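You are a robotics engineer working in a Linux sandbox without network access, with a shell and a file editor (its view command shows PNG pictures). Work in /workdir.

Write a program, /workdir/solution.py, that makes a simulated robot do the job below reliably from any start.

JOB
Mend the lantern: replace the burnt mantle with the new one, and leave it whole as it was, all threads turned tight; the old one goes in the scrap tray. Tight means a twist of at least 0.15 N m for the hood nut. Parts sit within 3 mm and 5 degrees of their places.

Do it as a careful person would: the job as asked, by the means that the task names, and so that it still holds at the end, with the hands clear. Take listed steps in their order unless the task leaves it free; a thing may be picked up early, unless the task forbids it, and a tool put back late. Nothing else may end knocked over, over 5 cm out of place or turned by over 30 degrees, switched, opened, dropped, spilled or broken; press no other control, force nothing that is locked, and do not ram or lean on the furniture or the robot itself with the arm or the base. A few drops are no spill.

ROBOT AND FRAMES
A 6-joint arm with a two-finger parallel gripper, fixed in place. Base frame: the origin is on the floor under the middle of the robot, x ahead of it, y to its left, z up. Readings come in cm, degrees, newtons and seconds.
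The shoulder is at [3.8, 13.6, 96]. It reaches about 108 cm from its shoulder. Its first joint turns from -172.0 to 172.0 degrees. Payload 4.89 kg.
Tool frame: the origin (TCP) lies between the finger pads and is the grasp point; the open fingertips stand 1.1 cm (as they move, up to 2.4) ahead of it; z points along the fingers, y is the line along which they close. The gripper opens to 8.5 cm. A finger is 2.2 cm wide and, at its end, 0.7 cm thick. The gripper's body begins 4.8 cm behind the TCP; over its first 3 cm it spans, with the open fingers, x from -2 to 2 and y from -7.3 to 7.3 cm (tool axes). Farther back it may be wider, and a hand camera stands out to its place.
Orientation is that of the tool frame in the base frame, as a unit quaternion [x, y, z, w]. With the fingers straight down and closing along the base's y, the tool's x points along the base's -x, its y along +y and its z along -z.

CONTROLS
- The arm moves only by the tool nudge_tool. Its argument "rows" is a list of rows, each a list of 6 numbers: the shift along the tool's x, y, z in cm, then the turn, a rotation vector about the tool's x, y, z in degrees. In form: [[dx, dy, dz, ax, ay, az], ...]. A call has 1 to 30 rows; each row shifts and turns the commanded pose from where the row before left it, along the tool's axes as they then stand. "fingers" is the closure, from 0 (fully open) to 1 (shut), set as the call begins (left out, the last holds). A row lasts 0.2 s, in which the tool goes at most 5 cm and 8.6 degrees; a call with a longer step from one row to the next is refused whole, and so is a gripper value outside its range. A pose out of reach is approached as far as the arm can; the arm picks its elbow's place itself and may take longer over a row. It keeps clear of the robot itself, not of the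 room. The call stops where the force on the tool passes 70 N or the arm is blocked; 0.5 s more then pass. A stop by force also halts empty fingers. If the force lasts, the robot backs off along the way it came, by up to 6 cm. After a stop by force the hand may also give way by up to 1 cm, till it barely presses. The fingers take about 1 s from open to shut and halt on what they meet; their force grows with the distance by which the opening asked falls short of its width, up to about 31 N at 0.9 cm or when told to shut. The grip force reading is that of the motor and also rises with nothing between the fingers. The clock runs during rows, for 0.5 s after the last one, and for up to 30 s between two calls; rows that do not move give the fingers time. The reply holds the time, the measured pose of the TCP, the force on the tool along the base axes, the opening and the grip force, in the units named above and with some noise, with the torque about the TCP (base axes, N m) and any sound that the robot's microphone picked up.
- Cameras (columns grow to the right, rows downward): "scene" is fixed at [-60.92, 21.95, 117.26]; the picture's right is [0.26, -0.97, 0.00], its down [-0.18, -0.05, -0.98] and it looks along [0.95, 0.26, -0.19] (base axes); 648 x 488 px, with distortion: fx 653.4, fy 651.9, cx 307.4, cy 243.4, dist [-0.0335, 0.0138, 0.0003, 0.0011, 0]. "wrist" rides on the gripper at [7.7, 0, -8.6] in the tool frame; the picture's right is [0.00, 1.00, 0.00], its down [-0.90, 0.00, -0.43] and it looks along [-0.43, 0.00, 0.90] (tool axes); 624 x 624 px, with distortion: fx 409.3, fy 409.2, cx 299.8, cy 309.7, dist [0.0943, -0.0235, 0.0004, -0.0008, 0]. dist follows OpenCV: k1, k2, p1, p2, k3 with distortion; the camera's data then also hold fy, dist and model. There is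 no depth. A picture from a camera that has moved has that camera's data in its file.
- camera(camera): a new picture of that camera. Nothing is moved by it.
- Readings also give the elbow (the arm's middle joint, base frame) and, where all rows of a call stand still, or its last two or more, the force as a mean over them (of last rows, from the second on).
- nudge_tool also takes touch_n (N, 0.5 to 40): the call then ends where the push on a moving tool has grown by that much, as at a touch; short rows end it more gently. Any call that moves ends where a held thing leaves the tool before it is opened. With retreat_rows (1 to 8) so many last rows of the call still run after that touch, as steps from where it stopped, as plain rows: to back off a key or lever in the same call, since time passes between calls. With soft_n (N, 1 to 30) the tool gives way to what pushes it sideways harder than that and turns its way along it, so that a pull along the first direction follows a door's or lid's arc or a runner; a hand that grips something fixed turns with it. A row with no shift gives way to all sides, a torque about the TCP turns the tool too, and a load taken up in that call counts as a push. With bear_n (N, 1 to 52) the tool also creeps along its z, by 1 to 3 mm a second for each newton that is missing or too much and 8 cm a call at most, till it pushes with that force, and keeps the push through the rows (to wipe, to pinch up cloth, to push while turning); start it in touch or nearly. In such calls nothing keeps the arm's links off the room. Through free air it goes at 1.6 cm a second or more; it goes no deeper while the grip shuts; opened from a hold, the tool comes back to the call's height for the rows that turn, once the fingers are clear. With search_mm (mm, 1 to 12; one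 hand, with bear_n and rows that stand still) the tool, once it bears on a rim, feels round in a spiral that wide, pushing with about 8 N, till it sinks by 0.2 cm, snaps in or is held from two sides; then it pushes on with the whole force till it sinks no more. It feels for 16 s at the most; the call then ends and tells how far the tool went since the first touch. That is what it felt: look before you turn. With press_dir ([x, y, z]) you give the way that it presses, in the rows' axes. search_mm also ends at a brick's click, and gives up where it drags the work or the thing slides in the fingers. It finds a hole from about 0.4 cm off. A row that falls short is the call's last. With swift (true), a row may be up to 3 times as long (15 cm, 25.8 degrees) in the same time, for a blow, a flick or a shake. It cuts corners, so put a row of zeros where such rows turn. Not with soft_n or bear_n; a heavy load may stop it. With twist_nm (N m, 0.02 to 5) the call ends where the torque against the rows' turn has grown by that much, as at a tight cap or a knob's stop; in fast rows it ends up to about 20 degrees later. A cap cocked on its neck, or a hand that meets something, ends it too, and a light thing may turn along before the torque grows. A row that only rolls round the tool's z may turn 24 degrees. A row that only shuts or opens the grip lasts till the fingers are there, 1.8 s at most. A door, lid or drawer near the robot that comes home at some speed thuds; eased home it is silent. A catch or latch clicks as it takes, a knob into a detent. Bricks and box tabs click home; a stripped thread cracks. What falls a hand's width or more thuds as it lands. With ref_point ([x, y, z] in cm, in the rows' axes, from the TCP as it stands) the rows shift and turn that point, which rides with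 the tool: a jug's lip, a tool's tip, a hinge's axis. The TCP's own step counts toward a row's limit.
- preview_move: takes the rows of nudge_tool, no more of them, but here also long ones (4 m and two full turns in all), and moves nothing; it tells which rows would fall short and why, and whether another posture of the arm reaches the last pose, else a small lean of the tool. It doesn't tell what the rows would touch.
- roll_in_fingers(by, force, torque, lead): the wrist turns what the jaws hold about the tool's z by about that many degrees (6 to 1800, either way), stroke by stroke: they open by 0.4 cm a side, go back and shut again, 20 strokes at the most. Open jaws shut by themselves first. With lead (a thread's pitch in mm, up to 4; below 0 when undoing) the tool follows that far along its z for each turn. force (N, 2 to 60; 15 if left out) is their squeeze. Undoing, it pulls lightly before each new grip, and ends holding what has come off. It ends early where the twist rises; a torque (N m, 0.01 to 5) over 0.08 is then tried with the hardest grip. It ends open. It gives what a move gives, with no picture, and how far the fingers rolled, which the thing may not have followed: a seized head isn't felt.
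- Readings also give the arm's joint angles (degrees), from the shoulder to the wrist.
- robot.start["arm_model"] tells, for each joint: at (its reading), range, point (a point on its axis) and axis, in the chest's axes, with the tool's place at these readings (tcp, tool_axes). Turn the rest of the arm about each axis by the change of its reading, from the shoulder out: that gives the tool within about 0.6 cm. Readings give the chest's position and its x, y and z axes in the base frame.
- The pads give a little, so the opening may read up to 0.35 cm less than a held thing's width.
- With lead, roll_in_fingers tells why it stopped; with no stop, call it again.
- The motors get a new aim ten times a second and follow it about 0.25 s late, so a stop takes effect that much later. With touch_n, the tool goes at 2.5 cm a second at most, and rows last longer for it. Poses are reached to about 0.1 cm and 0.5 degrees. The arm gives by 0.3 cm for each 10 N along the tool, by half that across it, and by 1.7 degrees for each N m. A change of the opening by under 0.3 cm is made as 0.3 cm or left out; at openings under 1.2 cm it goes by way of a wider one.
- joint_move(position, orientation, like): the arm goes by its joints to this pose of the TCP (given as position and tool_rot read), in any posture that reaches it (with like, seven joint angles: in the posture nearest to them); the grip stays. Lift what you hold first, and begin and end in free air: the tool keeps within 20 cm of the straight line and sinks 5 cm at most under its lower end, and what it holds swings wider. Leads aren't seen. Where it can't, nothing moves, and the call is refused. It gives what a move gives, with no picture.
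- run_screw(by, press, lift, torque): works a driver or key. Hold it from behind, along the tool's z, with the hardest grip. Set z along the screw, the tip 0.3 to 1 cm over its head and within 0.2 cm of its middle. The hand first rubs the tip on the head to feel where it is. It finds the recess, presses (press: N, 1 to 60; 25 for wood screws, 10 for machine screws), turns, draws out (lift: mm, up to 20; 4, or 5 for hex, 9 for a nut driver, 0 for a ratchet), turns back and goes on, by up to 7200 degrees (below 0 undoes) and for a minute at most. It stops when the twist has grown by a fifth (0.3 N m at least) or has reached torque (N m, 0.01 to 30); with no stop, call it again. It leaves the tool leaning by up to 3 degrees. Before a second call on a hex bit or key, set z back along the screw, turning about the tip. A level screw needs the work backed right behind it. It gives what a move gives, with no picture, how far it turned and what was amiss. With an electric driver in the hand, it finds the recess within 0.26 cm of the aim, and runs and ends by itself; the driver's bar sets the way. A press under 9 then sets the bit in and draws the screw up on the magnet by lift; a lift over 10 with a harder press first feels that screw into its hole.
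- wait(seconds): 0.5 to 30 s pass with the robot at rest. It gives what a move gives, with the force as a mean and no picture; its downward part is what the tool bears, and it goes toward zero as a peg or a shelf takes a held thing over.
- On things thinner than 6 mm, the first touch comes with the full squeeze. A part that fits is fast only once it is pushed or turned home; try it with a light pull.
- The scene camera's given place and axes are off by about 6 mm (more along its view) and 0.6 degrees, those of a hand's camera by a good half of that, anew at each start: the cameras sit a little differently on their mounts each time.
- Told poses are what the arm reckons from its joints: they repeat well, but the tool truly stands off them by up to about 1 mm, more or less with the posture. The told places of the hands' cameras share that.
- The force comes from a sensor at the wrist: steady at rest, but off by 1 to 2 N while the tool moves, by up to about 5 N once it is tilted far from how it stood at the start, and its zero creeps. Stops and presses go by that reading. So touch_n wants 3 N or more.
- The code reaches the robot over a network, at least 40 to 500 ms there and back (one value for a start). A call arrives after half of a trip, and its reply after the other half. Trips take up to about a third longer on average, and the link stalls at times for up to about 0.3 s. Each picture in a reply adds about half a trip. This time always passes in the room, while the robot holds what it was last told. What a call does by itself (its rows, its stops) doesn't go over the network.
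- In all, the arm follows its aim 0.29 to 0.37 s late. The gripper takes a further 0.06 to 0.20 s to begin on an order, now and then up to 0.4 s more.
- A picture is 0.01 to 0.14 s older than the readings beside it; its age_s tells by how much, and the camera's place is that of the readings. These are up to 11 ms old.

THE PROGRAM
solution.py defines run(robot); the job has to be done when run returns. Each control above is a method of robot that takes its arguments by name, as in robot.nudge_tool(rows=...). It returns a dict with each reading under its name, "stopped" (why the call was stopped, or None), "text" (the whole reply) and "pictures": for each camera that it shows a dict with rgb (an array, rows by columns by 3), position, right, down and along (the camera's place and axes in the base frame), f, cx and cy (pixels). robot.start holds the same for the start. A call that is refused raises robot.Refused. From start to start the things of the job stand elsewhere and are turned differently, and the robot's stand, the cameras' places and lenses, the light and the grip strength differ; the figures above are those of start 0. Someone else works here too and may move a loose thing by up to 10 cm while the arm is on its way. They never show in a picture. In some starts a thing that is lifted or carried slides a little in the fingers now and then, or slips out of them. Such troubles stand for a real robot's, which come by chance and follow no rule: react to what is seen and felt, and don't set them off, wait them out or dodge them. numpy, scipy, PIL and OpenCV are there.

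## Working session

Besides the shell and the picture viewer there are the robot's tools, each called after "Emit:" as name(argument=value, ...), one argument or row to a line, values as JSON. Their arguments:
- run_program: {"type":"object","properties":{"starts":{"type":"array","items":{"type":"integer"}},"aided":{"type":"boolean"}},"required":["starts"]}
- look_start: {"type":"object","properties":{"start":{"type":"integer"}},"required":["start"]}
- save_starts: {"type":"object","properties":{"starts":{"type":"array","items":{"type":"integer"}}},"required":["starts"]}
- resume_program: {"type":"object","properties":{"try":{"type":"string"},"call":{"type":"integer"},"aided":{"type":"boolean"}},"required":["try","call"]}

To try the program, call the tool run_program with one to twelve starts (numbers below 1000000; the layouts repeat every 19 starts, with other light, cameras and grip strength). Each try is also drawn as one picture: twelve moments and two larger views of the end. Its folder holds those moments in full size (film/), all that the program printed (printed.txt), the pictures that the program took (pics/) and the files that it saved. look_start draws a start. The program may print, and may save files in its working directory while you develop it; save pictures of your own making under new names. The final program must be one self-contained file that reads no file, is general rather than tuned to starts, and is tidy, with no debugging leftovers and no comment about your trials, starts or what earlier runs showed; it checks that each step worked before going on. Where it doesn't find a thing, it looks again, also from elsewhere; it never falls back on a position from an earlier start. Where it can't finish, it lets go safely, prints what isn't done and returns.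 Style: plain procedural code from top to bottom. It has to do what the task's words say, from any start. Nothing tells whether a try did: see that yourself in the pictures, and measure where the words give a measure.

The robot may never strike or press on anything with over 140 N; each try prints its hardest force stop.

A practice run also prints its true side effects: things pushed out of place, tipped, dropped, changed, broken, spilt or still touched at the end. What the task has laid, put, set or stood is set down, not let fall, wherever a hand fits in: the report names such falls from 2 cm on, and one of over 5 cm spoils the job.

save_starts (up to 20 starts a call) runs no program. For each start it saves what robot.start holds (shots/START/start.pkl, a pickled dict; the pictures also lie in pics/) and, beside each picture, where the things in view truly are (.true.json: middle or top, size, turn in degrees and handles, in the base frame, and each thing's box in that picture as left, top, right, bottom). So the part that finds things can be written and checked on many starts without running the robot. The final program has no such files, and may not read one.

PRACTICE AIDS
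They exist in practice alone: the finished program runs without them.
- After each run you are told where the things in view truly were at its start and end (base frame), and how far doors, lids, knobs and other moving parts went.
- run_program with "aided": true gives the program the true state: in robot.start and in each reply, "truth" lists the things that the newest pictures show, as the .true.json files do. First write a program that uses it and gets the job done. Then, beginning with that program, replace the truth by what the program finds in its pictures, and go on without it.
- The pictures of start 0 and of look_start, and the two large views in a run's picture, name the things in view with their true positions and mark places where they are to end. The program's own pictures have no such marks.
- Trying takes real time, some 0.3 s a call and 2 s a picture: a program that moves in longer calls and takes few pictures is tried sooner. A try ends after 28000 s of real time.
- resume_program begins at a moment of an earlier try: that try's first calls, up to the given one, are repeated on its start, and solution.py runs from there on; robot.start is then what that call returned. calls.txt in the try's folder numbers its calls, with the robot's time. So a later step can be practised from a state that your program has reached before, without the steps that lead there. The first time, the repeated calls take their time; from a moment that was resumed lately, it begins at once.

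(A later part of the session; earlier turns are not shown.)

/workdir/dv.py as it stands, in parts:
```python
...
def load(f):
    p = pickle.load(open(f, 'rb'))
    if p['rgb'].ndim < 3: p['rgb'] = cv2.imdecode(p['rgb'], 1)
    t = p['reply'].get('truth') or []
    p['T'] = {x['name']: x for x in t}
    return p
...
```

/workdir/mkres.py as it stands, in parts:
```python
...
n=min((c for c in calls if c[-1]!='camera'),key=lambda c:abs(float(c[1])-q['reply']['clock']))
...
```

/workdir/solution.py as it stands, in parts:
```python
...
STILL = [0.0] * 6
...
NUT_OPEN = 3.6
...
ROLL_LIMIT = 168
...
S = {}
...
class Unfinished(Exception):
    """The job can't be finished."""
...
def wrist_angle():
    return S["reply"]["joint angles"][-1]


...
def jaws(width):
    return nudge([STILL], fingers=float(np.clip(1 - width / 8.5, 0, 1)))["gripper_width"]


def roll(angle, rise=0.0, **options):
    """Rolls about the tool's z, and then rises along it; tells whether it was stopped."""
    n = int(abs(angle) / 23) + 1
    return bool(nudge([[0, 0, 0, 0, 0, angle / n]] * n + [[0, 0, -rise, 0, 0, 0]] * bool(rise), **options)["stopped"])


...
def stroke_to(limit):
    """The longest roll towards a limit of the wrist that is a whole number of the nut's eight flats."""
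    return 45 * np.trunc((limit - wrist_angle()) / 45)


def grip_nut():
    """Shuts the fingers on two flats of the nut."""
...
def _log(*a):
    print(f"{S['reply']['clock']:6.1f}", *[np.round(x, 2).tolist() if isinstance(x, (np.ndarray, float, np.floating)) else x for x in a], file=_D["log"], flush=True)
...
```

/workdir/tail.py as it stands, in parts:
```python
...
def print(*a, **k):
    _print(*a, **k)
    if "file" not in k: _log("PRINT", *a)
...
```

```bash
cd /workdir; sed -n 900,1380p main.py
```

```text
def where(name):
    if name in S["on_rod"]:
        return part(name, S["lantern"] + S["on_rod"][name] * UP)
    return S["loose"].get(name)


def forget(name):
    S["on_rod"].pop(name, None)
    S["loose"].pop(name, None)


def measure(name, radius):
    """Measures a part anew from where the hand is; it has to be within the radius of where it was."""
    pic, was = look(), where(name)
    if name in S["on_rod"]:
        seen = measure_lantern(pic)
    else:
        thing, _ = slide_to_lines(pic, was, known_things(but=name), radius)
        S["loose"][name], score = fit_resting(pic, thing)
        seen = score > SEEN
    if not seen or np.linalg.norm(middle(where(name)) - middle(was)) > radius:
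        raise Mishap("it isn't where it was")
    return where(name)


def find(name):
    """Searches the rod and the table for a part; a find counts when a second view from nearby bears it out."""
    jaws(8.5)
    last = S["p"]
    for pic in lookouts(S["lantern"]):
        if measure_lantern(pic, [name]):
            break
    else:
        raise Unfinished("the lantern isn't to be seen")
    travel(S["lantern"], S["yaw"], 0)
    pic = look()
    measure_lantern(pic, [name])
    height = spot_on_rod(pic, name, np.arange(SEAT[name], HEIGHT["base"], 0.8))
    if height is not None:
        S["on_rod"][name] = height
        return
    for pic in lookouts(last):
        thing = spot_part(pic, name, SEEN)
        if thing is None:
            continue
        thing, far_score = best_pose(look_from_above(middle(thing), S["yaw"] + 30), name, [middle(thing)], 2.0)
        if far_score < SEEN:
            continue
        thing, score = best_pose(look_closely(thing), name, [middle(thing)], 1.5)
        if score > max(SEEN, 2 * FOUND - far_score):
            S["loose"][name] = thing
            return
    raise Unfinished(f"{TITLE[name]} isn't to be found")


def find_tray(pics):
    S["tray"] = spot_tray(pics)
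    wide = lookouts(S["lantern"])
    while S["tray"] is None:
        pic = next(wide, None)
        if pic is None:
            raise Unfinished("the scrap tray isn't to be found")
        pics = pics[-2:] + [pic]
        S["tray"] = spot_tray(pics)


def find_lantern(start):
    """Finds the lantern in the scene camera, or else by looking round; gives a view from above that bears it out."""
    for yaw in (None, 60, 30, 90, 0):
        go([*S["p"][:2], max(S["p"][2], start[2] - 10)])
        if yaw is None:
            go(start)
        else:
            go([*(S["shoulder"] + 50 * heading(yaw))[:2], start[2]], yaw, 10)
        first = spot_lantern(prepare(S["robot"].camera(camera="scene")["pictures"]["scene"]))
        if first is None or yaw in (30, 90):
            first = spot_lantern(look())
        if first is None:
            continue
        S["yaw"] = yaw_of(first - S["shoulder"])
        p = first + 34 * UP - 12 * heading(S["yaw"])
        go([*S["p"][:2], max(S["p"][2], p[2])])
        go(within_reach([*p[:2], max(p[2], start[2] - 8)], S["yaw"]), S["yaw"], 0)
        pic = look()
        second = spot_lantern(pic)
        if second is not None and np.linalg.norm(second - first) < 15:
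            S["lantern"] = second
            return pic
    raise Unfinished("the lantern isn't to be found")


def align(pics):
    """Shifts the lantern's foot and the wrist camera's mount till views from several sides roughly agree."""
    _, hood, nut = stack(S["lantern"], OUTSIDE)
    misses = []
    for pic in pics:
        foot = slide_to_lines(pic, hood, [nut], 3.0)[0]["foot"] - SEAT["hood"] * UP
        things, _ = refit(pic, stack(foot, OUTSIDE), np.eye(3, 6), reaches=(20, 14, 10, 6, 4))
        misses.append(things[0]["foot"] - S["lantern"])
    ways = np.vstack([np.hstack([np.eye(3), -pic["axes"]]) for pic in pics])
    x = np.linalg.solve(ways.T @ ways + np.diag([0, 0, 0, 0.05, 0.05, 0.05]), ways.T @ np.concatenate(misses))
    S["lantern"], S["fix"] = S["lantern"] + x[:3], np.r_[x[3:], 0, 0, 0]


def calibrate(pics):
    """Fits the wrist camera's mount and the lantern's place on the board to views from several sides."""
    def scene(v):
        things = stack(S["lantern"] + v[:2] @ LEVEL, OUTSIDE)
        return [view for pic in pics for view in views(mounted(pic, S["fix"] + v[2:]), things)]

    x, score = fit(scene, np.array([1, 1, 0.5, 0.5, 0.7, 0.5, 0.5, 0.5]), (14, 10, 6, 4, 2.5, 2))
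    if score < FOUND:
        raise Mishap("the views of the lantern don't agree")
    S["lantern"], S["fix"] = S["lantern"] + x[:2] @ LEVEL, S["fix"] + x[2:]


def touch_nut(doubt):
    """The height of the nut's top, by touch; it is expected within doubt of its place."""
    go(S["lantern"] + (NUT_TOP + tip_ahead(0) + doubt) * UP, S["yaw"], 0)
    jaws(0)
    touched = feel(-2 * doubt, 0.1)
    top = tool_now()[0][2] - tip_ahead(0)
    go(S["p"] + 2 * UP)
    if not touched:
        raise Mishap("the nut isn't felt")
    return top


def survey():
    """Finds the lantern, sets the camera right on it, and finds the board, the tray and the new mantle."""
    start = S["p"]
    for aside in (0, 20, -20):
        try:
            jaws(8.5)
            wide, pics = find_lantern(start), []
            for swing, height in ((0, 25.5), (-90, 24.5), (0, 23.5), (90, 24.5)):
                go(S["lantern"] + height * UP, S["yaw"] + aside + swing, 0)
                pics.append(look())
            align(pics)
            calibrate(pics)
            # The views can't tell a higher lantern from a lower camera; a touch can.
            rise = (touch_nut(3.0) - NUT_TOP - S["lantern"][2]) * UP
            S["lantern"], S["fix"] = S["lantern"] + rise, S["fix"] + np.r_[rise @ pics[0]["told_axes"], 0, 0, 0]
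            calibrate(pics)
            break
        except Mishap as why:
            print(f"Surveying again: {why}.")
            S["fix"] = np.zeros(6)
    else:
        raise Unfinished("the lantern can't be measured")
    pics = [mounted(pic, S["fix"]) for pic in [wide] + pics]
    ring = np.array([S["lantern"] + 11 * heading(yaw) for yaw in range(0, 360, 6)])
    colours = [sample(pic["colour"], project(pic, ring[in_view(pic, ring)])) for pic in pics]
    S["wood"] = np.median(np.vstack(colours), axis=0)
    S["board"] = spot_area(pics, "board", 0)
    if S["board"] is None:
        raise Unfinished("the board isn't to be seen")
    find_tray(pics)
    mantle = spot_part(pics[0], "mantle", FOUND)
    if mantle is None:
        find("mantle")
    else:
        S["loose"]["mantle"] = mantle


# ---------------------------------------------------------------- the nut

def stroke_to(limit):
    """The longest roll towards a limit of the wrist that is a whole number of the nut's eight flats."""
    return 45 * np.trunc((limit - wrist_angle()) / 45)


def grip_nut():
    """Shuts the fingers on two flats of the nut."""
    width = jaws(0)
    if 2.3 < width < 2.7:
        jaws(NUT_OPEN)
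        roll(18 if wrist_angle() < 0 else -18)
        width = jaws(0)
    if not 1.9 < width < 2.7:
        raise Mishap("the fingers didn't shut on the nut")
    return width


def unscrew():
    """Undoes the nut stroke by stroke till it follows a light pull; ends holding it."""
    grip_nut()
    for _ in range(16):
        jaws(NUT_OPEN)
        roll(stroke_to(ROLL_LIMIT))
        width = grip_nut()
        stroke = stroke_to(-ROLL_LIMIT)
        roll(stroke, rise=-PITCH * stroke / 360)
        before = tool_now()[0][2]
        nudge([[0, 0, -0.22, 0, 0, 0]] + [STILL] * 3)
        if tool_now()[0][2] - before > 0.13:
            return width
        nudge([[0, 0, 0.22, 0, 0, 0]])
    raise Unfinished("the hood nut doesn't come off")


def screw_down():
    """Runs the nut down stroke by stroke, tightens it while pressing the lantern down, and checks its height."""
    S["held"] = None
    nudge([[0, 0, 0.06, 0, 0, 0]])
    for _ in range(14):
        stroke = stroke_to(ROLL_LIMIT)
        if roll(stroke, twist_nm=0.09):
            break
        jaws(NUT_OPEN)
        go([*S["lantern"][:2], max(S["p"][2] - PITCH * stroke / 360, S["lantern"][2] + NUT_TOP + 0.95)])
        roll(stroke_to(-ROLL_LIMIT))
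        grip_nut()
    else:
        raise Mishap("the thread doesn't take")
    for _ in range(4):
        jaws(NUT_OPEN)
        go([*S["lantern"][:2], S["lantern"][2] + NUT_TOP + 1.1])
        roll(stroke_to(-60))
        grip_nut()
        slack = nudge([[0, 0, 0.1, 0, 0, 0]] * 4 + [STILL] * 2)["wrist_torque"][2]
        twist = 0
        while twist < TIGHT and wrist_angle() < 60:
            roll(3)
            twist = S["reply"]["wrist_torque"][2] - min(max(slack, -0.03), 0.03)
        if twist >= TIGHT:
            break
    jaws(NUT_OPEN)
    S["on_rod"]["nut"] = SEAT["nut"]
    rise_clear()
    if twist < TIGHT:
        raise Mishap("it doesn't get tight")
    proud = touch_nut(1.0) - S["lantern"][2] - NUT_TOP
    if proud > 0.2:
        raise Mishap(f"it is tight {proud:.1f} cm over its place")
    print(f"The nut is tight with {twist:.2f} N m, {proud:+.2f} cm from its first height.")


# ---------------------------------------------------------------- picking and placing

def pick(name, hold):
    """Grips a part, measuring it on the way down, and lifts it clear."""
    thing, on_rod, (yaw, lean, width, _) = where(name), name in S["on_rod"], hold
    p = grip_place(thing, *hold)
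    travel([p[0], p[1], 0], yaw, lean)
    jaws(width + SPARE)
    if not on_rod:
        hover = max(middle(thing)[2] + extent(thing, UP) + 2, S["lantern"][2] + 6) + hang(p)
        go([p[0], p[1], hover], step=2.0)
    p = grip_place(measure(name, 2.0), *hold)
    go([p[0], p[1], S["p"][2]])
    if feel(p[2] - S["p"][2], 0.5, touch=5):
        raise Mishap("the fingers met something on the way down")
    thing = measure(name, 0.6)
    go(grip_place(thing, *hold), step=0.3)
    settle()
    if name == "nut" and on_rod:
        got = unscrew()
        thing = part(name, tool_now()[0] + thing["foot"] - grip_place(thing, *hold))
    else:
        asked = 0 if GRIP[name]["hard"] else width - 0.55
        got = jaws(asked)
        if not max(asked + 0.25, 0.55 * width) < got < width + 0.45:
            raise Mishap("the fingers didn't shut on it")
    across = S["R"][:, 1]
    take_as_held(shifted(thing, np.r_[across * (across @ (tool_now()[0] - middle(thing))), 0, 0, 0]), got)
    forget(name)
    if on_rod and feel(clear_height(S["p"], thing) - S["p"][2], 0.5, touch=8):
        release()
        raise Mishap("it sticks on the rod")
    rise_clear()


def release():
    width, S["held"] = S["held"]["width"], None
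    jaws(width + SPARE)


def set_down(place, yaw, lean):
    """Sets the held part down on the board or in the tray by touch, and sees that it is there."""
    thing, p = place_for_held(place, yaw, lean)
    travel([p[0], p[1], 0], yaw, lean)
    go(p + 9.5 * UP, step=2.0)
    if feel(-8.2, 0.5) or not feel(-2.0, 0.12):
        S["blocked"].append((*place[:2], 3.0, S["lantern"][2] + 8))
        raise Mishap("it doesn't come to rest where it should")
    release()
    go(p + (extent(thing, UP) + 7) * UP, step=1.5)
    S["loose"][thing["name"]] = thing
    measure(thing["name"], 1.5)


def park(yaws=None, lean=None):
    rise_clear()
    yaw_now, lean_now = yaw_and_lean()
    lean = lean_now if lean is None else lean
    place, yaw = free_place(yaws or [yaw_now] + easy_yaws(), lean)
    set_down(place, yaw, lean)


def seen_in_tray(name):
    pic = look_from_above(S["tray"]["centre"], S["yaw"])
    thing, score = fit_resting(pic, slide_to_lines(pic, S["loose"][name], known_things(but=name), 1.5)[0])
    find_tray([pic])
    return score > SEEN and beyond(S["tray"], middle(thing)) < -1.5


def put_in_tray():
    """Looks where the tray is now, sets the held part down in it, and sees that it is inside."""
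    name, (yaw, lean) = S["held"]["name"], yaw_and_lean()
    find_tray([look_from_above(S["tray"]["centre"], yaw)])
    set_down(S["tray"]["centre"], yaw, lean)
    if not seen_in_tray(name):
        raise Mishap("it isn't in the tray")


def put_on_rod():
    """Lines the held part up with the rod and lowers it by touch, feeling round a little where it catches."""
    name, (yaw, lean) = S["held"]["name"], yaw_and_lean()
    seat = SEAT[name] + THREAD * (name == "nut")

    def height():
        return held_part(*tool_now())["foot"][2] - S["lantern"][2]

    travel(S["lantern"] - held_part(np.zeros(3), S["R"])["foot"], yaw, lean)
    for aside in FEELERS:
        pic = look()
        if not measure_lantern(pic):
            raise Mishap("the lantern isn't where it was")
        measure_held(pic)
        thing = held_part(*tool_now())
        if np.linalg.norm((thing["foot"] - S["lantern"])[:2]) > 1.5:
            travel(S["lantern"] - held_part(np.zeros(3), S["R"])["foot"], yaw, lean)
            continue
        tilt = np.degrees(np.arctan2(thing["axis"] @ heading(yaw), thing["axis"][2]))
        if abs(tilt) > 8 or (abs(tilt) > 3 and name == "nut"):
            raise Mishap("it has turned in the fingers")
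        if abs(tilt) > 2:
            lean += tilt
        clear = thing["foot"][2] - S["lantern"][2] > HEIGHT["base"] - 0.1
        foot = [*S["lantern"][:2], thing["foot"][2]] + down(yaw) @ [*aside, 0] * (1.0 if clear else 0.5)
        if clear:
            foot[2] = max(foot[2], S["lantern"][2] + HEIGHT["base"] + 0.3)
        go(foot - held_part(np.zeros(3), down(yaw, lean))["foot"], yaw, lean, step=0.5)
        settle()
        touched = False
        for level, step in ((HEIGHT["base"] - HEIGHT[name] - 1.4, 0.15), (seat + 1.0, 0.5), (seat - 0.5, 0.12)):
            level = max(level, seat - 0.5)
            if not touched and height() > level + 0.1:
                touched = feel(level - height(), step, touch=3)
        if not touched:
            raise Mishap("it doesn't come to rest on the lantern")
        if height() < seat + (0.2 if name == "nut" else 0.35):
            break
        go(S["p"] + 0.4 * UP, step=0.2)
    else:
        raise Mishap("it doesn't go onto the rod")
    if name == "nut":
        return screw_down()
    release()
    rise_clear()
    pic = look()
    if not measure_lantern(pic, [name]) or spot_on_rod(pic, name, [seat]) != seat:
        raise Mishap("it isn't seen in its place")
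    S["on_rod"][name] = seat


def righting_holds(thing):
    """Holds with which a part that isn't upright can be turned towards it, each with the lean to set it down."""
    tilt, holds = tilt_of(thing), {}
    swing = min(tilt, 90)
    for yaw, _, width, _ in holds_on(thing, [0]):
        ahead = thing["axis"] @ heading(yaw)
        if abs(thing["axis"] @ heading(yaw + 90)) > 0.1:
            continue
        for side, lean, after in ((-1, swing, 0), (1, -swing, 0), (-1, 33, 33 - swing), (1, 33 - swing, 33)):
            if side * ahead > 0 or tilt > (90 if thing["name"] in EITHER_WAY_UP else 180) - UPRIGHT:
                offset = side * max(tips_below(after) + 0.2 - extent(thing, -side * heading(yaw)), 0)
                holds[yaw, lean, width, offset] = after
    return holds


def rearrange(name):
    """Stands a part up that lies, or else moves it to where it is easier to get at."""
    thing = where(name)
    if name in S["on_rod"]:
        raise Unfinished(f"{TITLE[name]} can't be reached on the rod")
    holds = righting_holds(thing) if tilt_of(thing) > UPRIGHT else {}
    hold = roomiest(holds, [thing], 0.5)
    if hold is not None:
        pick(name, hold)
        return park(easy_yaws(), holds[hold])
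    hold = roomiest(holds_on(thing, ANY_LEAN, (0, -0.6, 0.6)), [thing], -0.3)
    if hold is None:
        raise Unfinished(f"{TITLE[name]} can't be reached")
    pick(name, hold)
    park(sorted(easy_yaws(), key=lambda yaw: round(down(yaw, hold[1]) @ S["held"]["axis"] @ heading(S["yaw"]), 2)))


def direct_hold(name, goal):
    """A hold with which a part can go straight from where it is to the goal; or None."""
    thing = where(name)
    if goal == "tray":
        leans = GRIP[name]["leans"] if name in S["on_rod"] else ANY_LEAN
        return roomiest(holds_on(thing, leans), [thing, resting(name, S["tray"]["centre"], thing["axis"])], 0.1)
    if tilt_of(thing) > UPRIGHT:
        return None
    ends = [thing] + [part(name, S["lantern"] + SEAT[name] * UP)] * (goal == "rod")
    return roomiest(holds_on(thing, GRIP[name]["leans"]), ends, 0.4)


def bring(name, goal):
    """Takes a part from wherever it is to the board, the tray or the rod, and starts over when a step fails."""
    for swing in RETRY_SWINGS:
        S["swing"] = swing
        try:
            if S["held"] and goal == "rod":
                park()
            if not S["held"] and where(name) is None:
                find(name)
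                if goal == "rod" and name != "nut" and S["on_rod"].get(name) == SEAT[name]:
                    return
                if goal == "tray" and beyond(S["tray"], middle(where(name))) < -1.5:
                    return
            if not S["held"]:
                hold = direct_hold(name, goal)
                if hold is None:
                    rearrange(name)
                    continue
                pick(name, hold)
            {"board": park, "tray": put_in_tray, "rod": put_on_rod}[goal]()
            print(f"{S['reply']['clock']:.0f} s: {TITLE[name]} is {'in' if goal == 'tray' else 'on'} the {goal}.")
            return
        except Mishap as why:
            print(f"{S['reply']['clock']:.0f} s: starting over with {TITLE[name]}: {why}.")
            if not S["held"]:
                forget(name)
                nudge([STILL] * 10)
                jaws(max(GRIP[name]["width"] + SPARE, S["reply"]["gripper_width"]))
    raise Unfinished(f"{TITLE[name]} didn't get to the {goal}")


def let_go_and_withdraw():
    """Sets down what is still held, and takes the hand up and back."""
    for _ in range(3):
        try:
            if S["held"]:
                park()
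            if S["lantern"] is not None:
                rise_clear()
                go(S["p"] + 6 * UP - 10 * heading(S["yaw"]))
            return
        except (Mishap, Unfinished) as why:
            print(f"While letting go: {why}.")


def run(robot):
    start = robot.start
    arm = {key: np.array(value, float) for key, value in start["arm_model"].items()}
    arm.update({"chest": np.array(start["chest position"], float), "chest axes": np.array(start["chest axes"], float).T})
    S.update(robot=robot, reply=start, arm=arm, fix=np.zeros(6), held=None, lantern=None, tray=None, loose={}, swing=0,
             blocked=[], on_rod={name: SEAT[name] for name in ("burnt", "globe", "cap", "hood", "nut")})
    S["p"], S["R"] = tool_now()
    S["shoulder"] = arm_at(arm["at"])[0][0]
    steps = [(name, "board") for name in ("nut", "hood", "cap", "globe")] + [("burnt", "tray")]
    steps += [(name, "rod") for name in ("mantle", "globe", "cap", "hood", "nut")]
    try:
        survey()
        while steps:
            bring(*steps[0])
            steps.pop(0)
        print("The lantern is mended.")
    except (Mishap, Unfinished, robot.Refused) as why:
        print(f"Stopped: {why}. Not done: " + ", ".join(f"{TITLE[name]} to the {goal}" for name, goal in steps) + ".")
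    let_go_and_withdraw()
```

```bash
cd /workdir; cat tail.py; cat mk.sh fn.sh; cat dv2.py; cat mkres.py
```

```text
# ======== development logging only
import pickle as _pk, time as _t
_N = {'base':'lantern base','burnt':'burnt mantle','mantle':'new mantle','globe':'glass globe','cap':'heat cap','hood':'lantern hood','nut':'hood nut'}
_D = {"n": 0, "T": {}, "log": open("log.txt", "w")}
def _log(*a):
    print(f"{S['reply']['clock']:6.1f}", *[np.round(x, 2).tolist() if isinstance(x, (np.ndarray, float, np.floating)) else x for x in a], file=_D["log"], flush=True)
def _err(thing):
    t = _D["T"].get(_N[thing["name"]])
    return None if t is None else ("err", np.round(middle(thing) - t["centre"], 2).tolist(), "tilt", round(tilt_of(thing)), t["tilt"])
def look():
    r = S["robot"].camera(camera="wrist"); raw = r["pictures"]["wrist"]
    t = r.get("truth") or []
    _D["T"] = {x["name"]: x for x in (t["things"] if isinstance(t, dict) else t)}
    _D["n"] += 1
    import sys as _s
    by = _s._getframe(1).f_code.co_name + "<" + _s._getframe(2).f_code.co_name
    keep = {k: v for k, v in S.items() if k != "robot" and k != "reply"}
    _pk.dump(dict(raw, rgb=cv2.imencode(".png", raw["rgb"])[1], S=keep, by=by, reply={**{k: v for k, v in S["reply"].items() if k != "pictures"}, "truth": list(_D["T"].values())}), open("%03d.pkl" % _D["n"], "wb"))
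    _log("look", _D["n"], by, np.array(S["reply"]["position"]), np.array(yaw_and_lean()).round())
    return mounted(prepare(raw, (*tool_now(), S["reply"]["gripper_width"])), S["fix"])
def _wrap(name, after):
    f = globals()[name]
    def g(*a, **k):
        r = f(*a, **k); after(r, *a, **k); return r
    globals()[name] = g
_wrap("refit", lambda r, pic, things, ways, *a, **k: _log("    refit", things[0]["name"], len(ways), r[1], "moved", middle(r[0][0]) - middle(things[0]), _err(r[0][0])))
_nudge = nudge
def nudge(rows, **k):
    try:
        return _nudge(rows, **k)
    finally:
        r = S["reply"]; (r["stopped"] or "heard" in r["text"] or "out of reach" in r["text"]) and _log("  stop", str(r["stopped"])[:60], "THUD" * ("heard" in r["text"]), "REACH" * ("out of reach" in r["text"]), r["position"], r["wrist_force"], r["wrist_torque"][2], r["gripper_width"])
_wrap("calibrate", lambda r, *a: _log("calibrate", S["lantern"], S["fix"]))
_wrap("roomiest", lambda r, *a: _log("hold", r and np.array(r)))
_wrap("free_place", lambda r, *a: _log("place", r[0] - S["lantern"], r[1]))
_wrap("take_as_held", lambda r, th, w: _log("  held", th["name"], S["held"]["foot"], S["held"]["axis"], w, _err(th)))
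_wrap("grip_nut", lambda r: _log("  nut", r, wrist_angle(), S["reply"]["position"], S["reply"]["wrist_force"]))
_wrap("touch_nut", lambda r, d: _log("touch", r))
_wrap("bring", lambda r, *a: _log("=== done", a))
_print = print
def print(*a, **k):
    _print(*a, **k)
    if "file" not in k: _log("PRINT", *a)
_run = run
def run(robot):
    try:
        _run(robot)
    finally:
        _D["log"].close()
#!/bin/bash
cat /workdir/main.py /workdir/tail.py $1 > /workdir/solution.py
mkd () 
{ 
    ( echo;
    echo "DROP_NAMES = $1";
    cat drop.py ) > /tmp/d.py;
    ./mk.sh /tmp/d.py
}
import pickle, glob, cv2, numpy as np, time, importlib
from scipy.spatial.transform import Rotation as Rot
from dv import load, tile, NAMES
import main as M
S=M.S
np.set_printoptions(precision=2,suppress=True,linewidth=200)
FX=pickle.load(open('fix2.pkl','rb'))
def getpic(f, fix=None):
    p=load(f); r=p['reply']
    hand=(np.array(r['position']),Rot.from_quat(r['tool_rot']).as_matrix(),r['gripper_width']) if 'tool_rot' in r and p['rgb'].shape[0]==624 else None
    q=M.prepare(p,hand); q['T']=p['T']; q['rgb']=p['rgb']
    return q if fix is None else M.mounted(q,fix)
def draw(pic, views, sc=2, crop=None):
    im=cv2.resize(pic['rgb'],None,fx=sc,fy=sc,interpolation=cv2.INTER_CUBIC)
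    for _,th,oth in views:
        arms,n,goal,w,sh=M.match(pic,th,oth,3)
        for u,ww,s in zip(M.project(pic,th['foot']+arms),w,sh):
            cv2.circle(im,tuple(np.round((u+0.5)*sc-0.5).astype(int)),1,(255,255,0) if ww>0.4 and abs(s)<1.5 else (255,0,255),-1)
    return im if crop is None else im[max(int(crop[1]*sc),0):int(crop[3]*sc),max(int(crop[0]*sc),0):int(crop[2]*sc)]
def setup(run):
    ps=[getpic(f,FX[run]) for f in sorted(glob.glob(f'{run}/00[13456]_*.pkl'))]
    L=np.array(ps[1]['T']['hood nut']['centre']); L[2]=73.5
    S.update(lantern=L,shoulder=np.array([6,0,96.]),on_rod=['burnt','globe','cap','hood','nut'],loose={},tray=None)
    ring=np.array([L+11*M.heading(a) for a in range(0,360,6)])
    S['wood']=np.median(np.vstack([M.sample(p['colour'],M.project(p,ring[M.in_view(p,ring)])) for p in ps]),0)
    S['board']=M.spot_area(ps,'board',0); S['tray']=M.spot_tray(ps)
    return ps,L
def sync(p):
    S['on_rod']=[];S['loose']={}
    T=p['T']
    if 'lantern base' in T: S['lantern']=np.r_[T['lantern base']['centre'][:2],73.5]
    for n,N in NAMES.items():
        if n=='base' or N not in T: continue
        c=np.array(T[N]['centre'])
        if abs(c[2]-73.5-M.SEAT[n]-M.HEIGHT[n]/2)<0.25 and np.linalg.norm((c-S['lantern'])[:2])<0.6: S['on_rod'].append(n)
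        elif c[2]<74.1+M.HEIGHT[n]/2: S['loose'][n]=M.resting(n,c)
def restore(f):
    """Loads a picture of the dev build with the program's state at that moment."""
    p=load(f); S.clear(); S.update(p['S']); S['reply']=p['reply']
    q=M.mounted(M.prepare(p,(*M.tool_now(),p['reply']['gripper_width'])),S['fix']); q['T']=p['T']; q['rgb']=p['rgb']
    return q
def zoom(p,c,views=(),half=40,sc=5):
    u=M.project(p,np.array(c,float)); 
    rgb=cv2.copyMakeBorder(p['rgb'],half,half,half,half,0)
    x,y=np.clip(np.round(u).astype(int),0,623)
    im=cv2.resize(rgb[y:y+2*half,x:x+2*half],None,fx=sc,fy=sc,interpolation=cv2.INTER_CUBIC)
    for _,th,oth in views:
        arms,n,goal,w,sh=M.match(p,th,oth,3)
        for v,ww,s in zip(M.project(p,th['foot']+arms),w,sh):
            cv2.circle(im,tuple(np.round((v-[x,y]+half+0.5)*sc-0.5).astype(int)),2,(0,255,255) if ww>0.4 and abs(s)<1.5 else (255,0,255),-1)
    return im
import sys,pickle,base64,glob,re,subprocess
run,t0,step=sys.argv[1],float(sys.argv[2]),int(sys.argv[3])
for f in sorted(glob.glob(run+'/*.pkl')):
    q=pickle.load(open(f,'rb'))
    if q['reply']['clock']>=t0: break
calls=[l.split() for l in open(run+'/calls.txt')]
n=min((c for c in calls if c[-1]!='camera'),key=lambda c:abs(float(c[1])-q['reply']['clock']))
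print(f,q['by'],q['reply']['clock'],n)
def plain(x):
    import numpy as np
    if isinstance(x,np.ndarray): return {'__a':x.tolist()}
    if isinstance(x,dict): return {k:plain(v) for k,v in x.items()}
    if isinstance(x,(list,tuple)): return [plain(v) for v in x]
    if isinstance(x,np.generic): return x.item()
    return x
open('/tmp/r.py','w').write(f'''

def _un(x):
    if isinstance(x, dict): return np.array(x["__a"]) if "__a" in x else {{k: _un(v) for k, v in x.items()}}
    return x
def survey():
    keep = {{k: S[k] for k in ("robot", "reply", "p", "R")}}
    S.update(_un({plain(q['S'])!r})); S.update(keep)
_b3 = bring
_skip = [{step}]
def bring(name, goal):
    _skip[0] -= 1
    if _skip[0] < 0: _b3(name, goal)
    if _skip[0] < -{int(sys.argv[4]) if len(sys.argv)>4 else 99}: raise Unfinished("test over")
_r3 = run
def run(robot):
    robot.start.setdefault("arm_model", {{k: v for k, v in _un({plain(q['S']['arm'])!r}).items() if not k.startswith("chest")}})
    _r3(robot)
''')
subprocess.run(['./mk.sh','/tmp/r.py'])
```

```bash
cd /workdir; cat > t27.py <<'E'
import sys,glob,pickle
for run in sys.argv[1:]:
    last=None; out=[]
    for f in sorted(glob.glob(run+'/*.pkl')):
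        q=pickle.load(open(f,'rb')); T={t['name']:t for t in q['reply']['truth']}
        b=T.get('lantern base')
        if b is None: continue
        v=(b.get('turn'),[round(x,1) for x in b['centre'][:2]])
        if last is None or abs(v[0]-last[0])>1 or max(abs(a-c) for a,c in zip(v[1],last[1]))>0.25:
            out.append(f"{q['reply']['clock']:.0f}s {q['by']} {v}"); last=v
    print(run); print('   '+'\n   '.join(out))
E
python3 - <<'E'
import pickle
q=pickle.load(open('/workdir/runs/027_start102/006.pkl','rb'))
for t in q['reply']['truth']: print(t)
E
python3 t27.py runs/027_start10*
```

```text
{'name': 'new mantle', 'centre': [22.6, 68.6, 75.8], 'size': [3.0, 2.9, 4.7], 'yaw': 68.0, 'tilt': 0, 'foot_top_z': [73.5, 78.2]}
{'name': 'glass globe', 'centre': [48.0, 68.5, 84.1], 'size': [5.8, 5.8, 8.0], 'yaw': 0.0, 'tilt': 0, 'foot_top_z': [80.1, 88.1]}
{'name': 'heat cap', 'centre': [48.0, 68.5, 88.6], 'size': [6.0, 6.0, 2.3], 'yaw': 0.0, 'tilt': 0, 'foot_top_z': [87.5, 89.8]}
{'name': 'lantern hood', 'centre': [48.0, 68.5, 90.3], 'size': [10.0, 10.0, 3.4], 'yaw': 0.0, 'tilt': 0, 'foot_top_z': [88.6, 92.0]}
{'name': 'hood nut', 'centre': [48.0, 68.5, 92.8], 'size': [2.4, 2.4, 1.6], 'yaw': 0.0, 'tilt': 0, 'foot_top_z': [92.0, 93.6]}
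{'name': 'burnt mantle', 'centre': [48.0, 68.5, 83.6], 'size': [3.0, 2.9, 4.7], 'yaw': 0.0, 'tilt': 0, 'foot_top_z': [81.3, 86.0]}
{'name': 'scrap', 'top': [70.0, 63.5, 73.9], 'size': [15.4, 11.4], 'yaw': 0.0}
{'name': 'lantern base', 'centre': [48.0, 68.5, 83.3], 'size': [12.8, 12.8, 19.5], 'yaw': 0.0, 'tilt': 0, 'foot_top_z': [73.5, 93.0]}
{'name': 'mending board', 'centre': [48.0, 68.5, 72.7], 'size': [88.0, 33.0, 1.5], 'yaw': 0.0, 'tilt': 0, 'foot_top_z': [72.0, 73.5]}
{'name': 'scrap tray', 'centre': [70.0, 63.5, 75.0], 'size': [16.0, 12.0, 3.0], 'yaw': 0.0, 'tilt': 0, 'foot_top_z': [73.5, 76.5]}
{'name': 'lantern leaflet', 'centre': [70.3, 102.4, 85.3], 'size': [42.0, 19.3, 26.5], 'yaw': -5.0, 'tilt': 0, 'foot_top_z': [72.0, 98.5]}Traceback (most recent call last):
  File "/workdir/t27.py", line 9, in <module>
    if last is None or abs(v[0]-last[0])>1 or max(abs(a-c) for a,c in zip(v[1],last[1]))>0.25:
                           ~~~~^~~~~~~~
TypeError: unsupported operand type(s) for -: 'NoneType' and 'NoneType'
```

```bash
cd /workdir; sed -n 120,260p runs/027_start102/log.txt | grep -v refit | cut -c1-200
```

```text
 449.9   held mantle [1.24, 0.0, 3.22] [-0.54, -0.01, -0.84] 2.92 ('err', [-0.02, -0.06, 0.03], 'tilt', 0, 1)
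 473.8   stop stopped in row 12: the force on the tool changed by as much    [47.92, 67.76, 84.68] [-0.7, 1.1, 1.0] -0.13 2.92
 477.8 look 30 put_on_rod<bring [47.96, 67.82, 97.0] [74.0, 33.0]
 477.8 PRINT 478 s: the new mantle is on the rod.
 477.8 === done ('mantle', 'rod')
 477.8 hold [58.45, 0.0, 5.8, 0.0]
 484.7 look 31 measure<pick [54.44, 58.45, 86.21] [58.0, 0.0]
 489.4 look 32 measure<pick [54.42, 58.47, 81.97] [58.0, 0.0]
 497.2   held globe [0.06, -0.04, 8.48] [-0.0, 0.01, -1.0] 5.75 ('err', [0.14, -0.04, 0.0], 'tilt', 0, 0)
 502.1 look 33 put_on_rod<bring [48.15, 68.42, 102.83] [58.0, 0.0]
 502.1   held globe [0.11, -0.08, 8.42] [-0.01, 0.01, -1.0] 5.75 ('err', [0.06, -0.07, 0.01], 'tilt', 0, 0)
 528.4   stop stopped in row 11: the force on the tool changed by as much    [48.15, 68.53, 88.58] [-0.2, 0.3, 0.1] 0.0 5.75
 532.0 look 34 put_on_rod<bring [48.1, 68.51, 97.05] [59.0, 0.0]
 532.0 PRINT 532 s: the globe is on the rod.
 532.0 === done ('globe', 'rod')
 532.0 hold [58.45, 0.0, 2.7, 0.0]
 539.0 look 35 measure<pick [46.14, 56.27, 82.23] [58.0, 0.0]
 544.2 look 36 measure<pick [46.16, 56.29, 77.11] [58.0, 0.0]
 548.0   held cap [-0.04, -0.01, 3.51] [-0.0, 0.0, -1.0] 2.75 ('err', [-0.04, -0.08, 0.05], 'tilt', 0, 0)
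 553.0 look 37 put_on_rod<bring [48.06, 68.29, 97.84] [58.0, 0.0]
 553.0   held cap [-0.05, -0.11, 3.56] [-0.0, 0.0, -1.0] 2.75 ('err', [0.08, -0.02, 0.02], 'tilt', 0, 0)
 568.9   stop stopped in row 13: the force on the tool changed by as much    [48.05, 68.3, 91.04] [-0.4, 0.2, 0.2] 0.01 2.75
 572.2 look 38 put_on_rod<bring [48.02, 68.27, 96.97] [58.0, 0.0]
 572.2 PRINT 572 s: the heat cap is on the rod.
 572.2 === done ('cap', 'rod')
 572.2 hold [58.45, 0.0, 4.0, 0.0]
 579.3 look 39 measure<pick [32.1, 76.21, 82.11] [58.0, 0.0]
 584.0 look 40 measure<pick [32.11, 76.28, 77.68] [58.0, 0.0]
 591.9   held hood [-0.06, 0.02, 4.29] [0.0, -0.0, -1.0] 4.05 ('err', [0.01, -0.01, -0.05], 'tilt', 0, 0)
 597.3 look 41 put_on_rod<bring [48.17, 68.33, 98.58] [58.0, 0.0]
 597.3   held hood [-0.01, 0.01, 4.22] [0.0, -0.0, -1.0] 4.05 ('err', [-0.02, -0.08, 0.06], 'tilt', 0, 0)
 609.6   stop stopped in row 11: the force on the tool changed by as much    [48.09, 68.42, 92.82] [0.3, -0.1, 0.8] 0.0 4.05
 613.0 look 42 put_on_rod<bring [48.11, 68.3, 96.97] [59.0, -0.0]
 613.0 PRINT 613 s: the hood is on the rod.
 613.0 === done ('hood', 'rod')
 613.0 hold [58.45, 0.0, 2.25, 0.0]
 619.7 look 43 measure<pick [35.93, 62.2, 82.21] [58.0, -0.0]
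 625.2 look 44 measure<pick [35.95, 62.21, 76.08] [58.0, -0.0]
 628.8   held nut [-0.02, -0.01, 2.59] [-0.0, 0.0, -1.0] 2.19 ('err', [0.06, -0.07, 0.0], 'tilt', 0, 0)
 633.8 look 45 put_on_rod<bring [48.15, 68.19, 97.01] [58.0, -0.0]
 633.8   held nut [-0.03, -0.03, 2.62] [-0.0, 0.0, -1.0] 2.19 ('err', [-0.01, -0.09, -0.01], 'tilt', 0, 0)
 643.3   stop stopped in row 15: the force on the tool changed by as much    [48.08, 68.34, 95.17] [0.2, -0.6, 0.9] 0.0 2.19
 655.4   nut 2.19 -144.4 [48.12, 68.35, 95.1] [-0.5, 2.0, 0.4]
 667.4   nut 2.19 -144.6 [48.13, 68.33, 95.08] [-0.1, 0.8, 0.6]
 679.0   nut 2.24 -144.8 [48.14, 68.33, 95.0] [-0.3, 2.4, 0.2]
 691.0   nut 2.24 -144.6 [48.1, 68.35, 94.9] [-0.6, 1.1, 0.5]
 704.0   nut 2.19 -144.4 [48.16, 68.34, 94.87] [-0.2, 0.3, 0.6]
 716.5   nut 2.24 -144.7 [48.14, 68.33, 94.79] [-0.2, 2.0, 1.0]
 728.5   nut 2.19 -144.3 [48.16, 68.36, 94.69] [-0.5, 1.3, 0.6]
 742.4   nut 2.19 -144.5 [48.14, 68.34, 94.65] [-0.7, 0.4, -0.1]
 745.3   stop stopped in row 8: the torque grew by the amount asked; the c   [48.15, 68.34, 94.61] [-0.3, -0.2, 0.3] -0.14 2.19
 751.2   nut 2.19 -40.7 [48.15, 68.34, 94.71] [-0.2, -0.8, -0.4]
 770.1   stop stopped in row 14: the force on the tool changed by as much    [48.1, 68.37, 95.98] [-0.6, -0.3, 1.1] 0.0 0.0
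 771.3 touch 93.6
 771.3 PRINT The nut is tight with 0.29 N m, -0.00 cm from its first height.
 771.3 PRINT 771 s: the hood nut is on the rod.
 771.3 === done ('nut', 'rod')
 771.3 PRINT The lantern is mended.
```

```bash
cd /workdir; sed -i "s/b.get('turn')/b['yaw']/" t27.py; python3 t27.py runs/027_start10*; head -c 1500 runs/027_start102/calls.txt; ls runs/027_start102 | head -80 | tr '\n' ' '
```

```text
runs/027_start100
   8s find_lantern<survey (0.0, [43.0, 78.5])
runs/027_start101
   7s find_lantern<survey (0.0, [43.0, 63.5])
runs/027_start102
   8s find_lantern<survey (0.0, [48.0, 68.5])
   254s measure<set_down (79.0, [48.1, 68.4])
runs/027_start103
   8s find_lantern<survey (0.0, [43.0, 58.5])
runs/027_start104
   9s find_lantern<survey (0.0, [38.0, 73.5])
runs/027_start105
   9s find_lantern<survey (0.0, [33.0, 78.5])
runs/027_start106
   7s find_lantern<survey (0.0, [43.0, 58.5])
runs/027_start107
   8s find_lantern<survey (0.0, [33.0, 68.5])
runs/027_start108
   8s find_lantern<survey (0.0, [28.0, 68.5])
runs/027_start109
   7s find_lantern<survey (0.0, [33.0, 58.5])
1 1.0 s nudge_tool
2 2.3 s nudge_tool
3 3.5 s nudge_tool
4 3.8 s camera
5 5.4 s nudge_tool
6 8.4 s nudge_tool
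7 8.8 s camera
8 11.1 s nudge_tool
9 11.5 s camera
10 15.4 s nudge_tool
11 15.8 s camera
12 19.7 s nudge_tool
13 20.1 s camera
14 24.0 s nudge_tool
15 24.3 s camera
16 30.1 s nudge_tool
17 32.5 s nudge_tool
18 39.6 s nudge_tool
19 40.8 s nudge_tool
20 44.5 s nudge_tool
21 46.3 s nudge_tool
22 46.7 s camera
23 48.2 s nudge_tool
24 50.4 s nudge_tool
25 50.8 s camera
26 52.4 s nudge_tool
27 53.9 s nudge_tool
28 55.5 s nudge_tool
29 56.7 s nudge_tool
30 58.3 s nudge_tool
31 60.1 s nudge_tool
32 62.4 s nudge_tool
33 64.0 s nudge_tool
34 65.7 s nudge_tool
35 66.9 s nudge_tool
36 68.5 s nudge_tool
37 72.1 s nudge_tool
38 73.9 s nudge_tool
39 75.1 s nudge_tool
40 76.7 s nudge_tool
41 80.1 s nudge_tool
42 81.7 s nudge_tool
43 85.3 s nudge_tool
44 87.2 s nudge_tool
45 88.4 s nudge_tool
46 89.8 s nudge_tool
47 93.2 s nudge_tool
48 95.0 s nudge_tool
49 98.6 s nudge_tool
50 100.4 s nudge_tool
51 101.6 s nudge_tool
52 103.2 s nudge_tool
53 106.7 s nudge_tool
54 108.5 s nudge_tool
55 112.1 s nudge_tool
56 114.0 s nudge_tool
57 115.2 s nudge_tool
58 116.8 s nudge_tool
59 120.2 s nudge_tool
60 121.8 s nudge_tool
61 125.4 s nudge_tool
62 127.2 s nudge_tool
63 128.4 s nudge_tool
64 129.8 s nudge_tool
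65 133.2 s nudge_tool
66 135.0 s nudge_tool
67 138.7 s nudge_tool
68 140.4 s nudge_tool
69 141.6 s nudge_tool
70 143.2 s nudge_tool
71 146.7 s nudge_tool
72 148.3 s nudge_tool
73 151.9 s nu001.pkl 002.pkl 003.pkl 004.pkl 005.pkl 006.pkl 007.pkl 008.pkl 009.pkl 010.pkl 011.pkl 012.pkl 013.pkl 014.pkl 015.pkl 016.pkl 017.pkl 018.pkl 019.pkl 020.pkl 021.pkl 022.pkl 023.pkl 024.pkl 025.pkl 026.pkl 027.pkl 028.pkl 029.pkl 030.pkl 031.pkl 032.pkl 033.pkl 034.pkl 035.pkl 036.pkl 037.pkl 038.pkl 039.pkl 040.pkl 041.pkl 042.pkl 043.pkl 044.pkl 045.pkl calls.txt film film.png log.txt pics printed.txt solution.py 
```

```bash
cd /workdir; python3 - <<'E'
import pickle,glob
for f in sorted(glob.glob('runs/027_start102/*.pkl'))[5:16]:
    q=pickle.load(open(f,'rb')); T={t['name']:t for t in q['reply']['truth']}
    print(f[-7:],round(q['reply']['clock']),{n.split()[-1]:(t['yaw'],t.get('foot_top_z',[0])[0]) for n,t in T.items() if n in('lantern base','hood nut','lantern hood','burnt mantle','glass globe')})
E
```

```text
006.pkl 46 {'globe': (0.0, 80.1), 'hood': (0.0, 88.6), 'nut': (0.0, 92.0), 'mantle': (0.0, 81.3), 'base': (0.0, 73.5)}
007.pkl 50 {'globe': (0.0, 80.1), 'hood': (0.0, 88.6), 'nut': (0.0, 92.0), 'mantle': (0.0, 81.3), 'base': (0.0, 73.5)}
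008.pkl 194 {'globe': (1.0, 80.1), 'hood': (1.0, 88.6), 'nut': (-98.0, 92.6), 'mantle': (1.0, 81.3), 'base': (1.0, 73.5)}
009.pkl 196 {'globe': (1.0, 80.1), 'hood': (1.0, 88.6), 'nut': (-98.0, 92.6), 'mantle': (1.0, 81.3), 'base': (1.0, 73.5)}
010.pkl 201 {'globe': (1.0, 80.1), 'hood': (1.0, 88.6), 'nut': (-98.0, 92.6), 'mantle': (1.0, 81.3), 'base': (1.0, 73.5)}
011.pkl 205 {'globe': (1.0, 80.1), 'hood': (1.0, 88.6), 'nut': (-98.0, 92.6), 'mantle': (1.0, 81.3), 'base': (1.0, 73.5)}
012.pkl 254 {'globe': (55.0, 80.1), 'hood': (50.0, 88.6), 'nut': (-146.0, 73.5), 'mantle': (66.0, 81.3), 'base': (79.0, 73.5)}
013.pkl 261 {'globe': (55.0, 80.1), 'hood': (50.0, 88.6), 'nut': (-146.0, 73.5), 'mantle': (66.0, 81.3), 'base': (79.0, 73.5)}
014.pkl 265 {'globe': (55.0, 80.1), 'hood': (50.0, 88.6), 'nut': (-146.0, 73.5), 'mantle': (66.0, 81.3), 'base': (79.0, 73.5)}
015.pkl 290 {'globe': (55.0, 80.1), 'hood': (50.0, 73.5), 'nut': (-146.0, 73.5), 'mantle': (66.0, 81.3), 'base': (79.0, 73.5)}
016.pkl 297 {'globe': (55.0, 80.1), 'hood': (50.0, 73.5), 'nut': (-146.0, 73.5), 'mantle': (66.0, 81.3), 'base': (79.0, 73.5)}
```

```bash
cd /workdir; python3 mkres.py runs/027_start102 196 0 0; cat >> solution.py <<'E'

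_n4 = nudge
def nudge(rows, **k):
    r = _n4(rows, **k)
    if S["p"][2] < 96 and S["p"][2] > 94:
        t = S["robot"].camera(camera="scene").get("truth"); T = {x["name"]: x for x in (t["things"] if isinstance(t, dict) else t)}
        _log("   n", np.sum(rows, 0), r["position"], r["wrist_force"], r["wrist_torque"], r["gripper_width"], [(n[-4:], T[n]["yaw"], T[n]["tilt"], T[n]["foot_top_z"][0]) for n in ("lantern base", "hood nut") if n in T])
    return r
def park(*a):
    raise Unfinished("over")
E
cat drop.py | head -40
```

```text
runs/027_start102/009.pkl find<bring 196.3 ['93', '196.3', 's', 'nudge_tool']


# ======== development: deliberate drops
import os as _os
_rng = np.random.default_rng(int.from_bytes(_os.urandom(4), "big"))
_DROP = {"names": DROP_NAMES, "when": None, "goal": None}
_n2, _b2, _g2 = nudge, bring, go
def bring(name, goal):
    _DROP["when"] = _rng.uniform(8, 34) if (name, goal) in _DROP["names"] else None
    return _b2(name, goal)
def nudge(rows, **k):
    if S["held"] and _DROP["when"] is not None and "fingers" not in k and S["p"][2] > 0:
        way = np.cumsum(np.linalg.norm(np.array(rows)[:, :3], axis=1))
        if way[-1] > _DROP["when"]:
            n = int(np.searchsorted(way, _DROP["when"])) + 1
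            _DROP["when"] = None
            _n2(rows[:n], **k)
            w = S["held"]["width"]
            print("DROP", S["held"]["name"], np.round(S["p"] - S["lantern"], 1).tolist())
            _n2([STILL], fingers=1 - min(w + 0.6, 8.5) / 8.5)
            return _n2([STILL] * 2, fingers=1 - (w - 0.55) / 8.5)
        _DROP["when"] -= way[-1]
    return _n2(rows, **k)
```

Emit:
resume_program(
  try="027_start102",
  call=93,
  aided=true,
)

```text
start 102: the program ran to its end; ended at 232 s after 28 calls; force stops 0; side effects: ln nut is still touched; picture: runs/028_start102/film.png
truly, at the start (base frame, cm): new mantle middle [22.6, 68.6, 75.8], turned 68.0 degrees; glass globe middle [48.0, 68.5, 84.1], turned 0.0 degrees; heat cap middle [48.0, 68.5, 88.6], turned 0.0 degrees; lantern hood middle [48.0, 68.5, 90.3], turned 0.0 degrees; hood nut middle [48.0, 68.5, 92.8], turned 0.0 degrees; burnt mantle middle [48.0, 68.5, 83.6], turned 0.0 degrees; scrap top [70.0, 63.5, 73.9], turned 0.0 degrees
truly, at the end (base frame, cm): new mantle middle [22.6, 68.6, 75.8], turned 68.0 degrees; glass globe middle [48.1, 68.3, 84.1], turned -152.0 degrees; heat cap middle [48.1, 68.3, 88.6], turned -154.0 degrees; lantern hood middle [48.1, 68.3, 90.3], turned -154.0 degrees; hood nut middle [48.2, 68.4, 95.5], turned 123.0 degrees; burnt mantle middle [48.1, 68.3, 83.6], turned -144.0 degrees; lantern base middle [48.2, 68.3, 83.3], turned -140.0 degrees; mending board middle [48.0, 68.5, 72.7], turned 0.0 degrees; scrap tray middle [70.0, 63.5, 75.0], turned 0.0 degrees; lantern leaflet middle [70.3, 102.4, 85.3], turned -5.0 degrees
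Stopped: over. Not done: the hood nut to the board, the hood to the board, the heat cap to the board, the globe to the board, the burnt mantle to the tray, the new mantle to the rod, the globe to the rod, the heat cap to the rod, the hood to the rod, the hood nut to the rod.
While letting go: over.
While letting go: over.
While letting go: over.
```

```bash
cd /workdir; grep -v refit runs/028_start102/log.txt | cut -c1-230
```

```text
 199.2 look 1 look_from_above<lookouts [44.99, 63.39, 103.47] [58.0, 0.0]
 201.5 look 2 find<bring [48.1, 68.48, 97.0] [58.0, 0.0]
 201.5 hold [58.45, 0.0, 2.25, 0.0]
 206.6 look 3 measure<pick [48.07, 68.39, 97.61] [58.0, 0.0]
 210.5    n [-0.0, 0.0, 2.4, 0.0, 0.0, 0.0] [47.99, 68.35, 95.15] [-0.3, 0.0, 0.2] [-0.01, -0.04, 0.0] 3.75 [('base', 1.0, 0, 73.5), (' nut', -98.0, 0, 92.6)]
 210.5 look 4 measure<pick [47.99, 68.35, 95.15] [58.0, 0.0]
 213.1    n [-0.0, -0.0, 0.0, 0.0, 0.0, 0.0] [47.99, 68.34, 95.16] [-0.5, 0.4, 0.1] [-0.06, -0.06, 0.0] 3.75 [('base', 1.0, 0, 73.5), (' nut', -98.0, 0, 92.6)]
 215.4    n [0.0, 0.0, 0.0, 0.0, 0.0, 0.0] [47.95, 68.37, 95.16] [-1.5, 1.2, 0.6] [0.03, 0.05, 0.01] 2.24 [('base', 1.0, 0, 73.5), (' nut', -98.0, 0, 92.6)]
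 215.4   nut 2.24 -9.5 [47.95, 68.37, 95.16] [-1.5, 1.2, 0.6]
 217.6    n [0.0, 0.0, 0.0, 0.0, 0.0, 0.0] [48.0, 68.34, 95.16] [0.0, 0.2, 0.5] [-0.02, 0.01, 0.0] 3.65 [('base', 1.0, 0, 73.5), (' nut', -98.0, 0, 92.6)]
 220.4    n [0.0, 0.0, 0.0, 0.0, 0.0, 135.0] [47.98, 68.33, 95.17] [-0.5, 0.2, 0.2] [-0.03, -0.06, 0.0] 3.65 [('base', 1.0, 0, 73.5), (' nut', -98.0, 0, 92.6)]
 222.7    n [0.0, 0.0, 0.0, 0.0, 0.0, 0.0] [48.0, 68.34, 95.18] [0.1, -0.1, 0.1] [0.07, -0.12, 0.01] 2.24 [('base', 1.0, 0, 73.5), (' nut', -98.0, 0, 92.6)]
 222.7   nut 2.24 125.8 [48.0, 68.34, 95.18] [0.1, -0.1, 0.1]
 227.1    n [0.0, 0.0, -0.08, 0.0, 0.0, -270.0] [48.08, 68.31, 95.29] [-0.5, 0.2, -0.9] [-0.05, -0.06, 0.0] 2.24 [('base', -140.0, 0, 73.5), (' nut', 123.0, 0, 92.9)]
 229.4    n [0.0, 0.0, -0.22, 0.0, 0.0, 0.0] [48.08, 68.3, 95.47] [-0.4, 0.0, -0.6] [-0.01, -0.04, 0.0] 2.24 [('base', -140.0, 0, 73.5), (' nut', 123.0, 0, 93.1)]
 229.4   held nut [-0.0, -0.01, 2.61] [0.0, 0.0, -1.0] 2.24 ('err', [0.08, -0.1, 0.26], 'tilt', 0, 0)
 231.7 PRINT Stopped: over. Not done: the hood nut to the board, the hood to the board, the heat cap to the board, the globe to the board, the burnt mantle to the tray, the new mantle to the rod, the globe to the rod, the heat cap
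 231.7 PRINT While letting go: over.
 231.7 PRINT While letting go: over.
 231.7 PRINT While letting go: over.
```

```bash
cd /workdir; python3 mkres.py runs/027_start102 196 0 0; cat >> solution.py <<'E'

def tell(what):
    r = S["reply"]
    t = S["robot"].camera(camera="scene").get("truth"); T = {x["name"]: x for x in (t["things"] if isinstance(t, dict) else t)}
    _log("   n", what, r["position"], r["wrist_force"], r["wrist_torque"], r["gripper_width"], round(wrist_angle()), [(n[-4:], T[n]["yaw"], T[n]["tilt"], T[n]["foot_top_z"][0]) for n in ("lantern base", "hood nut") if n in T])
def unscrew():
    grip_nut(); tell("grip")
    jaws(NUT_OPEN); roll(stroke_to(ROLL_LIMIT)); grip_nut(); tell("grip")
    nudge([[0, 0, -0.22, 0, 0, 0]] + [STILL] * 3); tell("pull")
    nudge([[0, 0, 0.22, 0, 0, 0]] + [STILL] * 3); tell("back")
    for _ in range(8):
        roll(-4); tell("roll4")
    nudge([[0, 0, -0.22, 0, 0, 0]] + [STILL] * 3); tell("pull")
    for _ in range(4):
        roll(-4); tell("roll4")
    nudge([[0, 0, 0.62, 0, 0, 0]] + [STILL] * 3); tell("press")
    for _ in range(8):
        roll(-4); tell("roll4")
    nudge([[0, 0, -0.62, 0, 0, 0]] + [STILL] * 3); tell("pull")
    raise Unfinished("over")
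E
```

```text
runs/027_start102/009.pkl find<bring 196.3 ['93', '196.3', 's', 'nudge_tool']
```

Emit:
resume_program(
  try="027_start102",
  call=93,
  aided=true,
)

```text
start 102: the program ran to its end; ended at 275 s after 74 calls; force stops 0; side effects: ln nut is still touched; picture: runs/029_start102/film.png
truly, at the start (base frame, cm): new mantle middle [22.6, 68.6, 75.8], turned 68.0 degrees; glass globe middle [48.0, 68.5, 84.1], turned 0.0 degrees; heat cap middle [48.0, 68.5, 88.6], turned 0.0 degrees; lantern hood middle [48.0, 68.5, 90.3], turned 0.0 degrees; hood nut middle [48.0, 68.5, 92.8], turned 0.0 degrees; burnt mantle middle [48.0, 68.5, 83.6], turned 0.0 degrees; scrap top [70.0, 63.5, 73.9], turned 0.0 degrees
truly, at the end (base frame, cm): new mantle middle [22.6, 68.6, 75.8], turned 68.0 degrees; glass globe middle [48.0, 68.4, 84.1], turned 1.0 degrees; heat cap middle [48.0, 68.4, 88.6], turned 1.0 degrees; lantern hood middle [48.0, 68.4, 90.3], turned 1.0 degrees; hood nut middle [42.7, 59.8, 101.8], turned -19.0 degrees; burnt mantle middle [48.0, 68.4, 83.6], turned 1.0 degrees; scrap top [70.0, 63.5, 73.9], turned 0.0 degrees; lantern base middle [48.0, 68.4, 83.3], turned 1.0 degrees; mending board middle [48.0, 68.5, 72.7], turned 0.0 degrees; scrap tray middle [70.0, 63.5, 75.0], turned 0.0 degrees
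Stopped: over. Not done: the hood nut to the board, the hood to the board, the heat cap to the board, the globe to the board, the burnt mantle to the tray, the new mantle to the rod, the globe to the rod, the heat cap to the rod, the hood to the rod, the hood nut to the rod.
```

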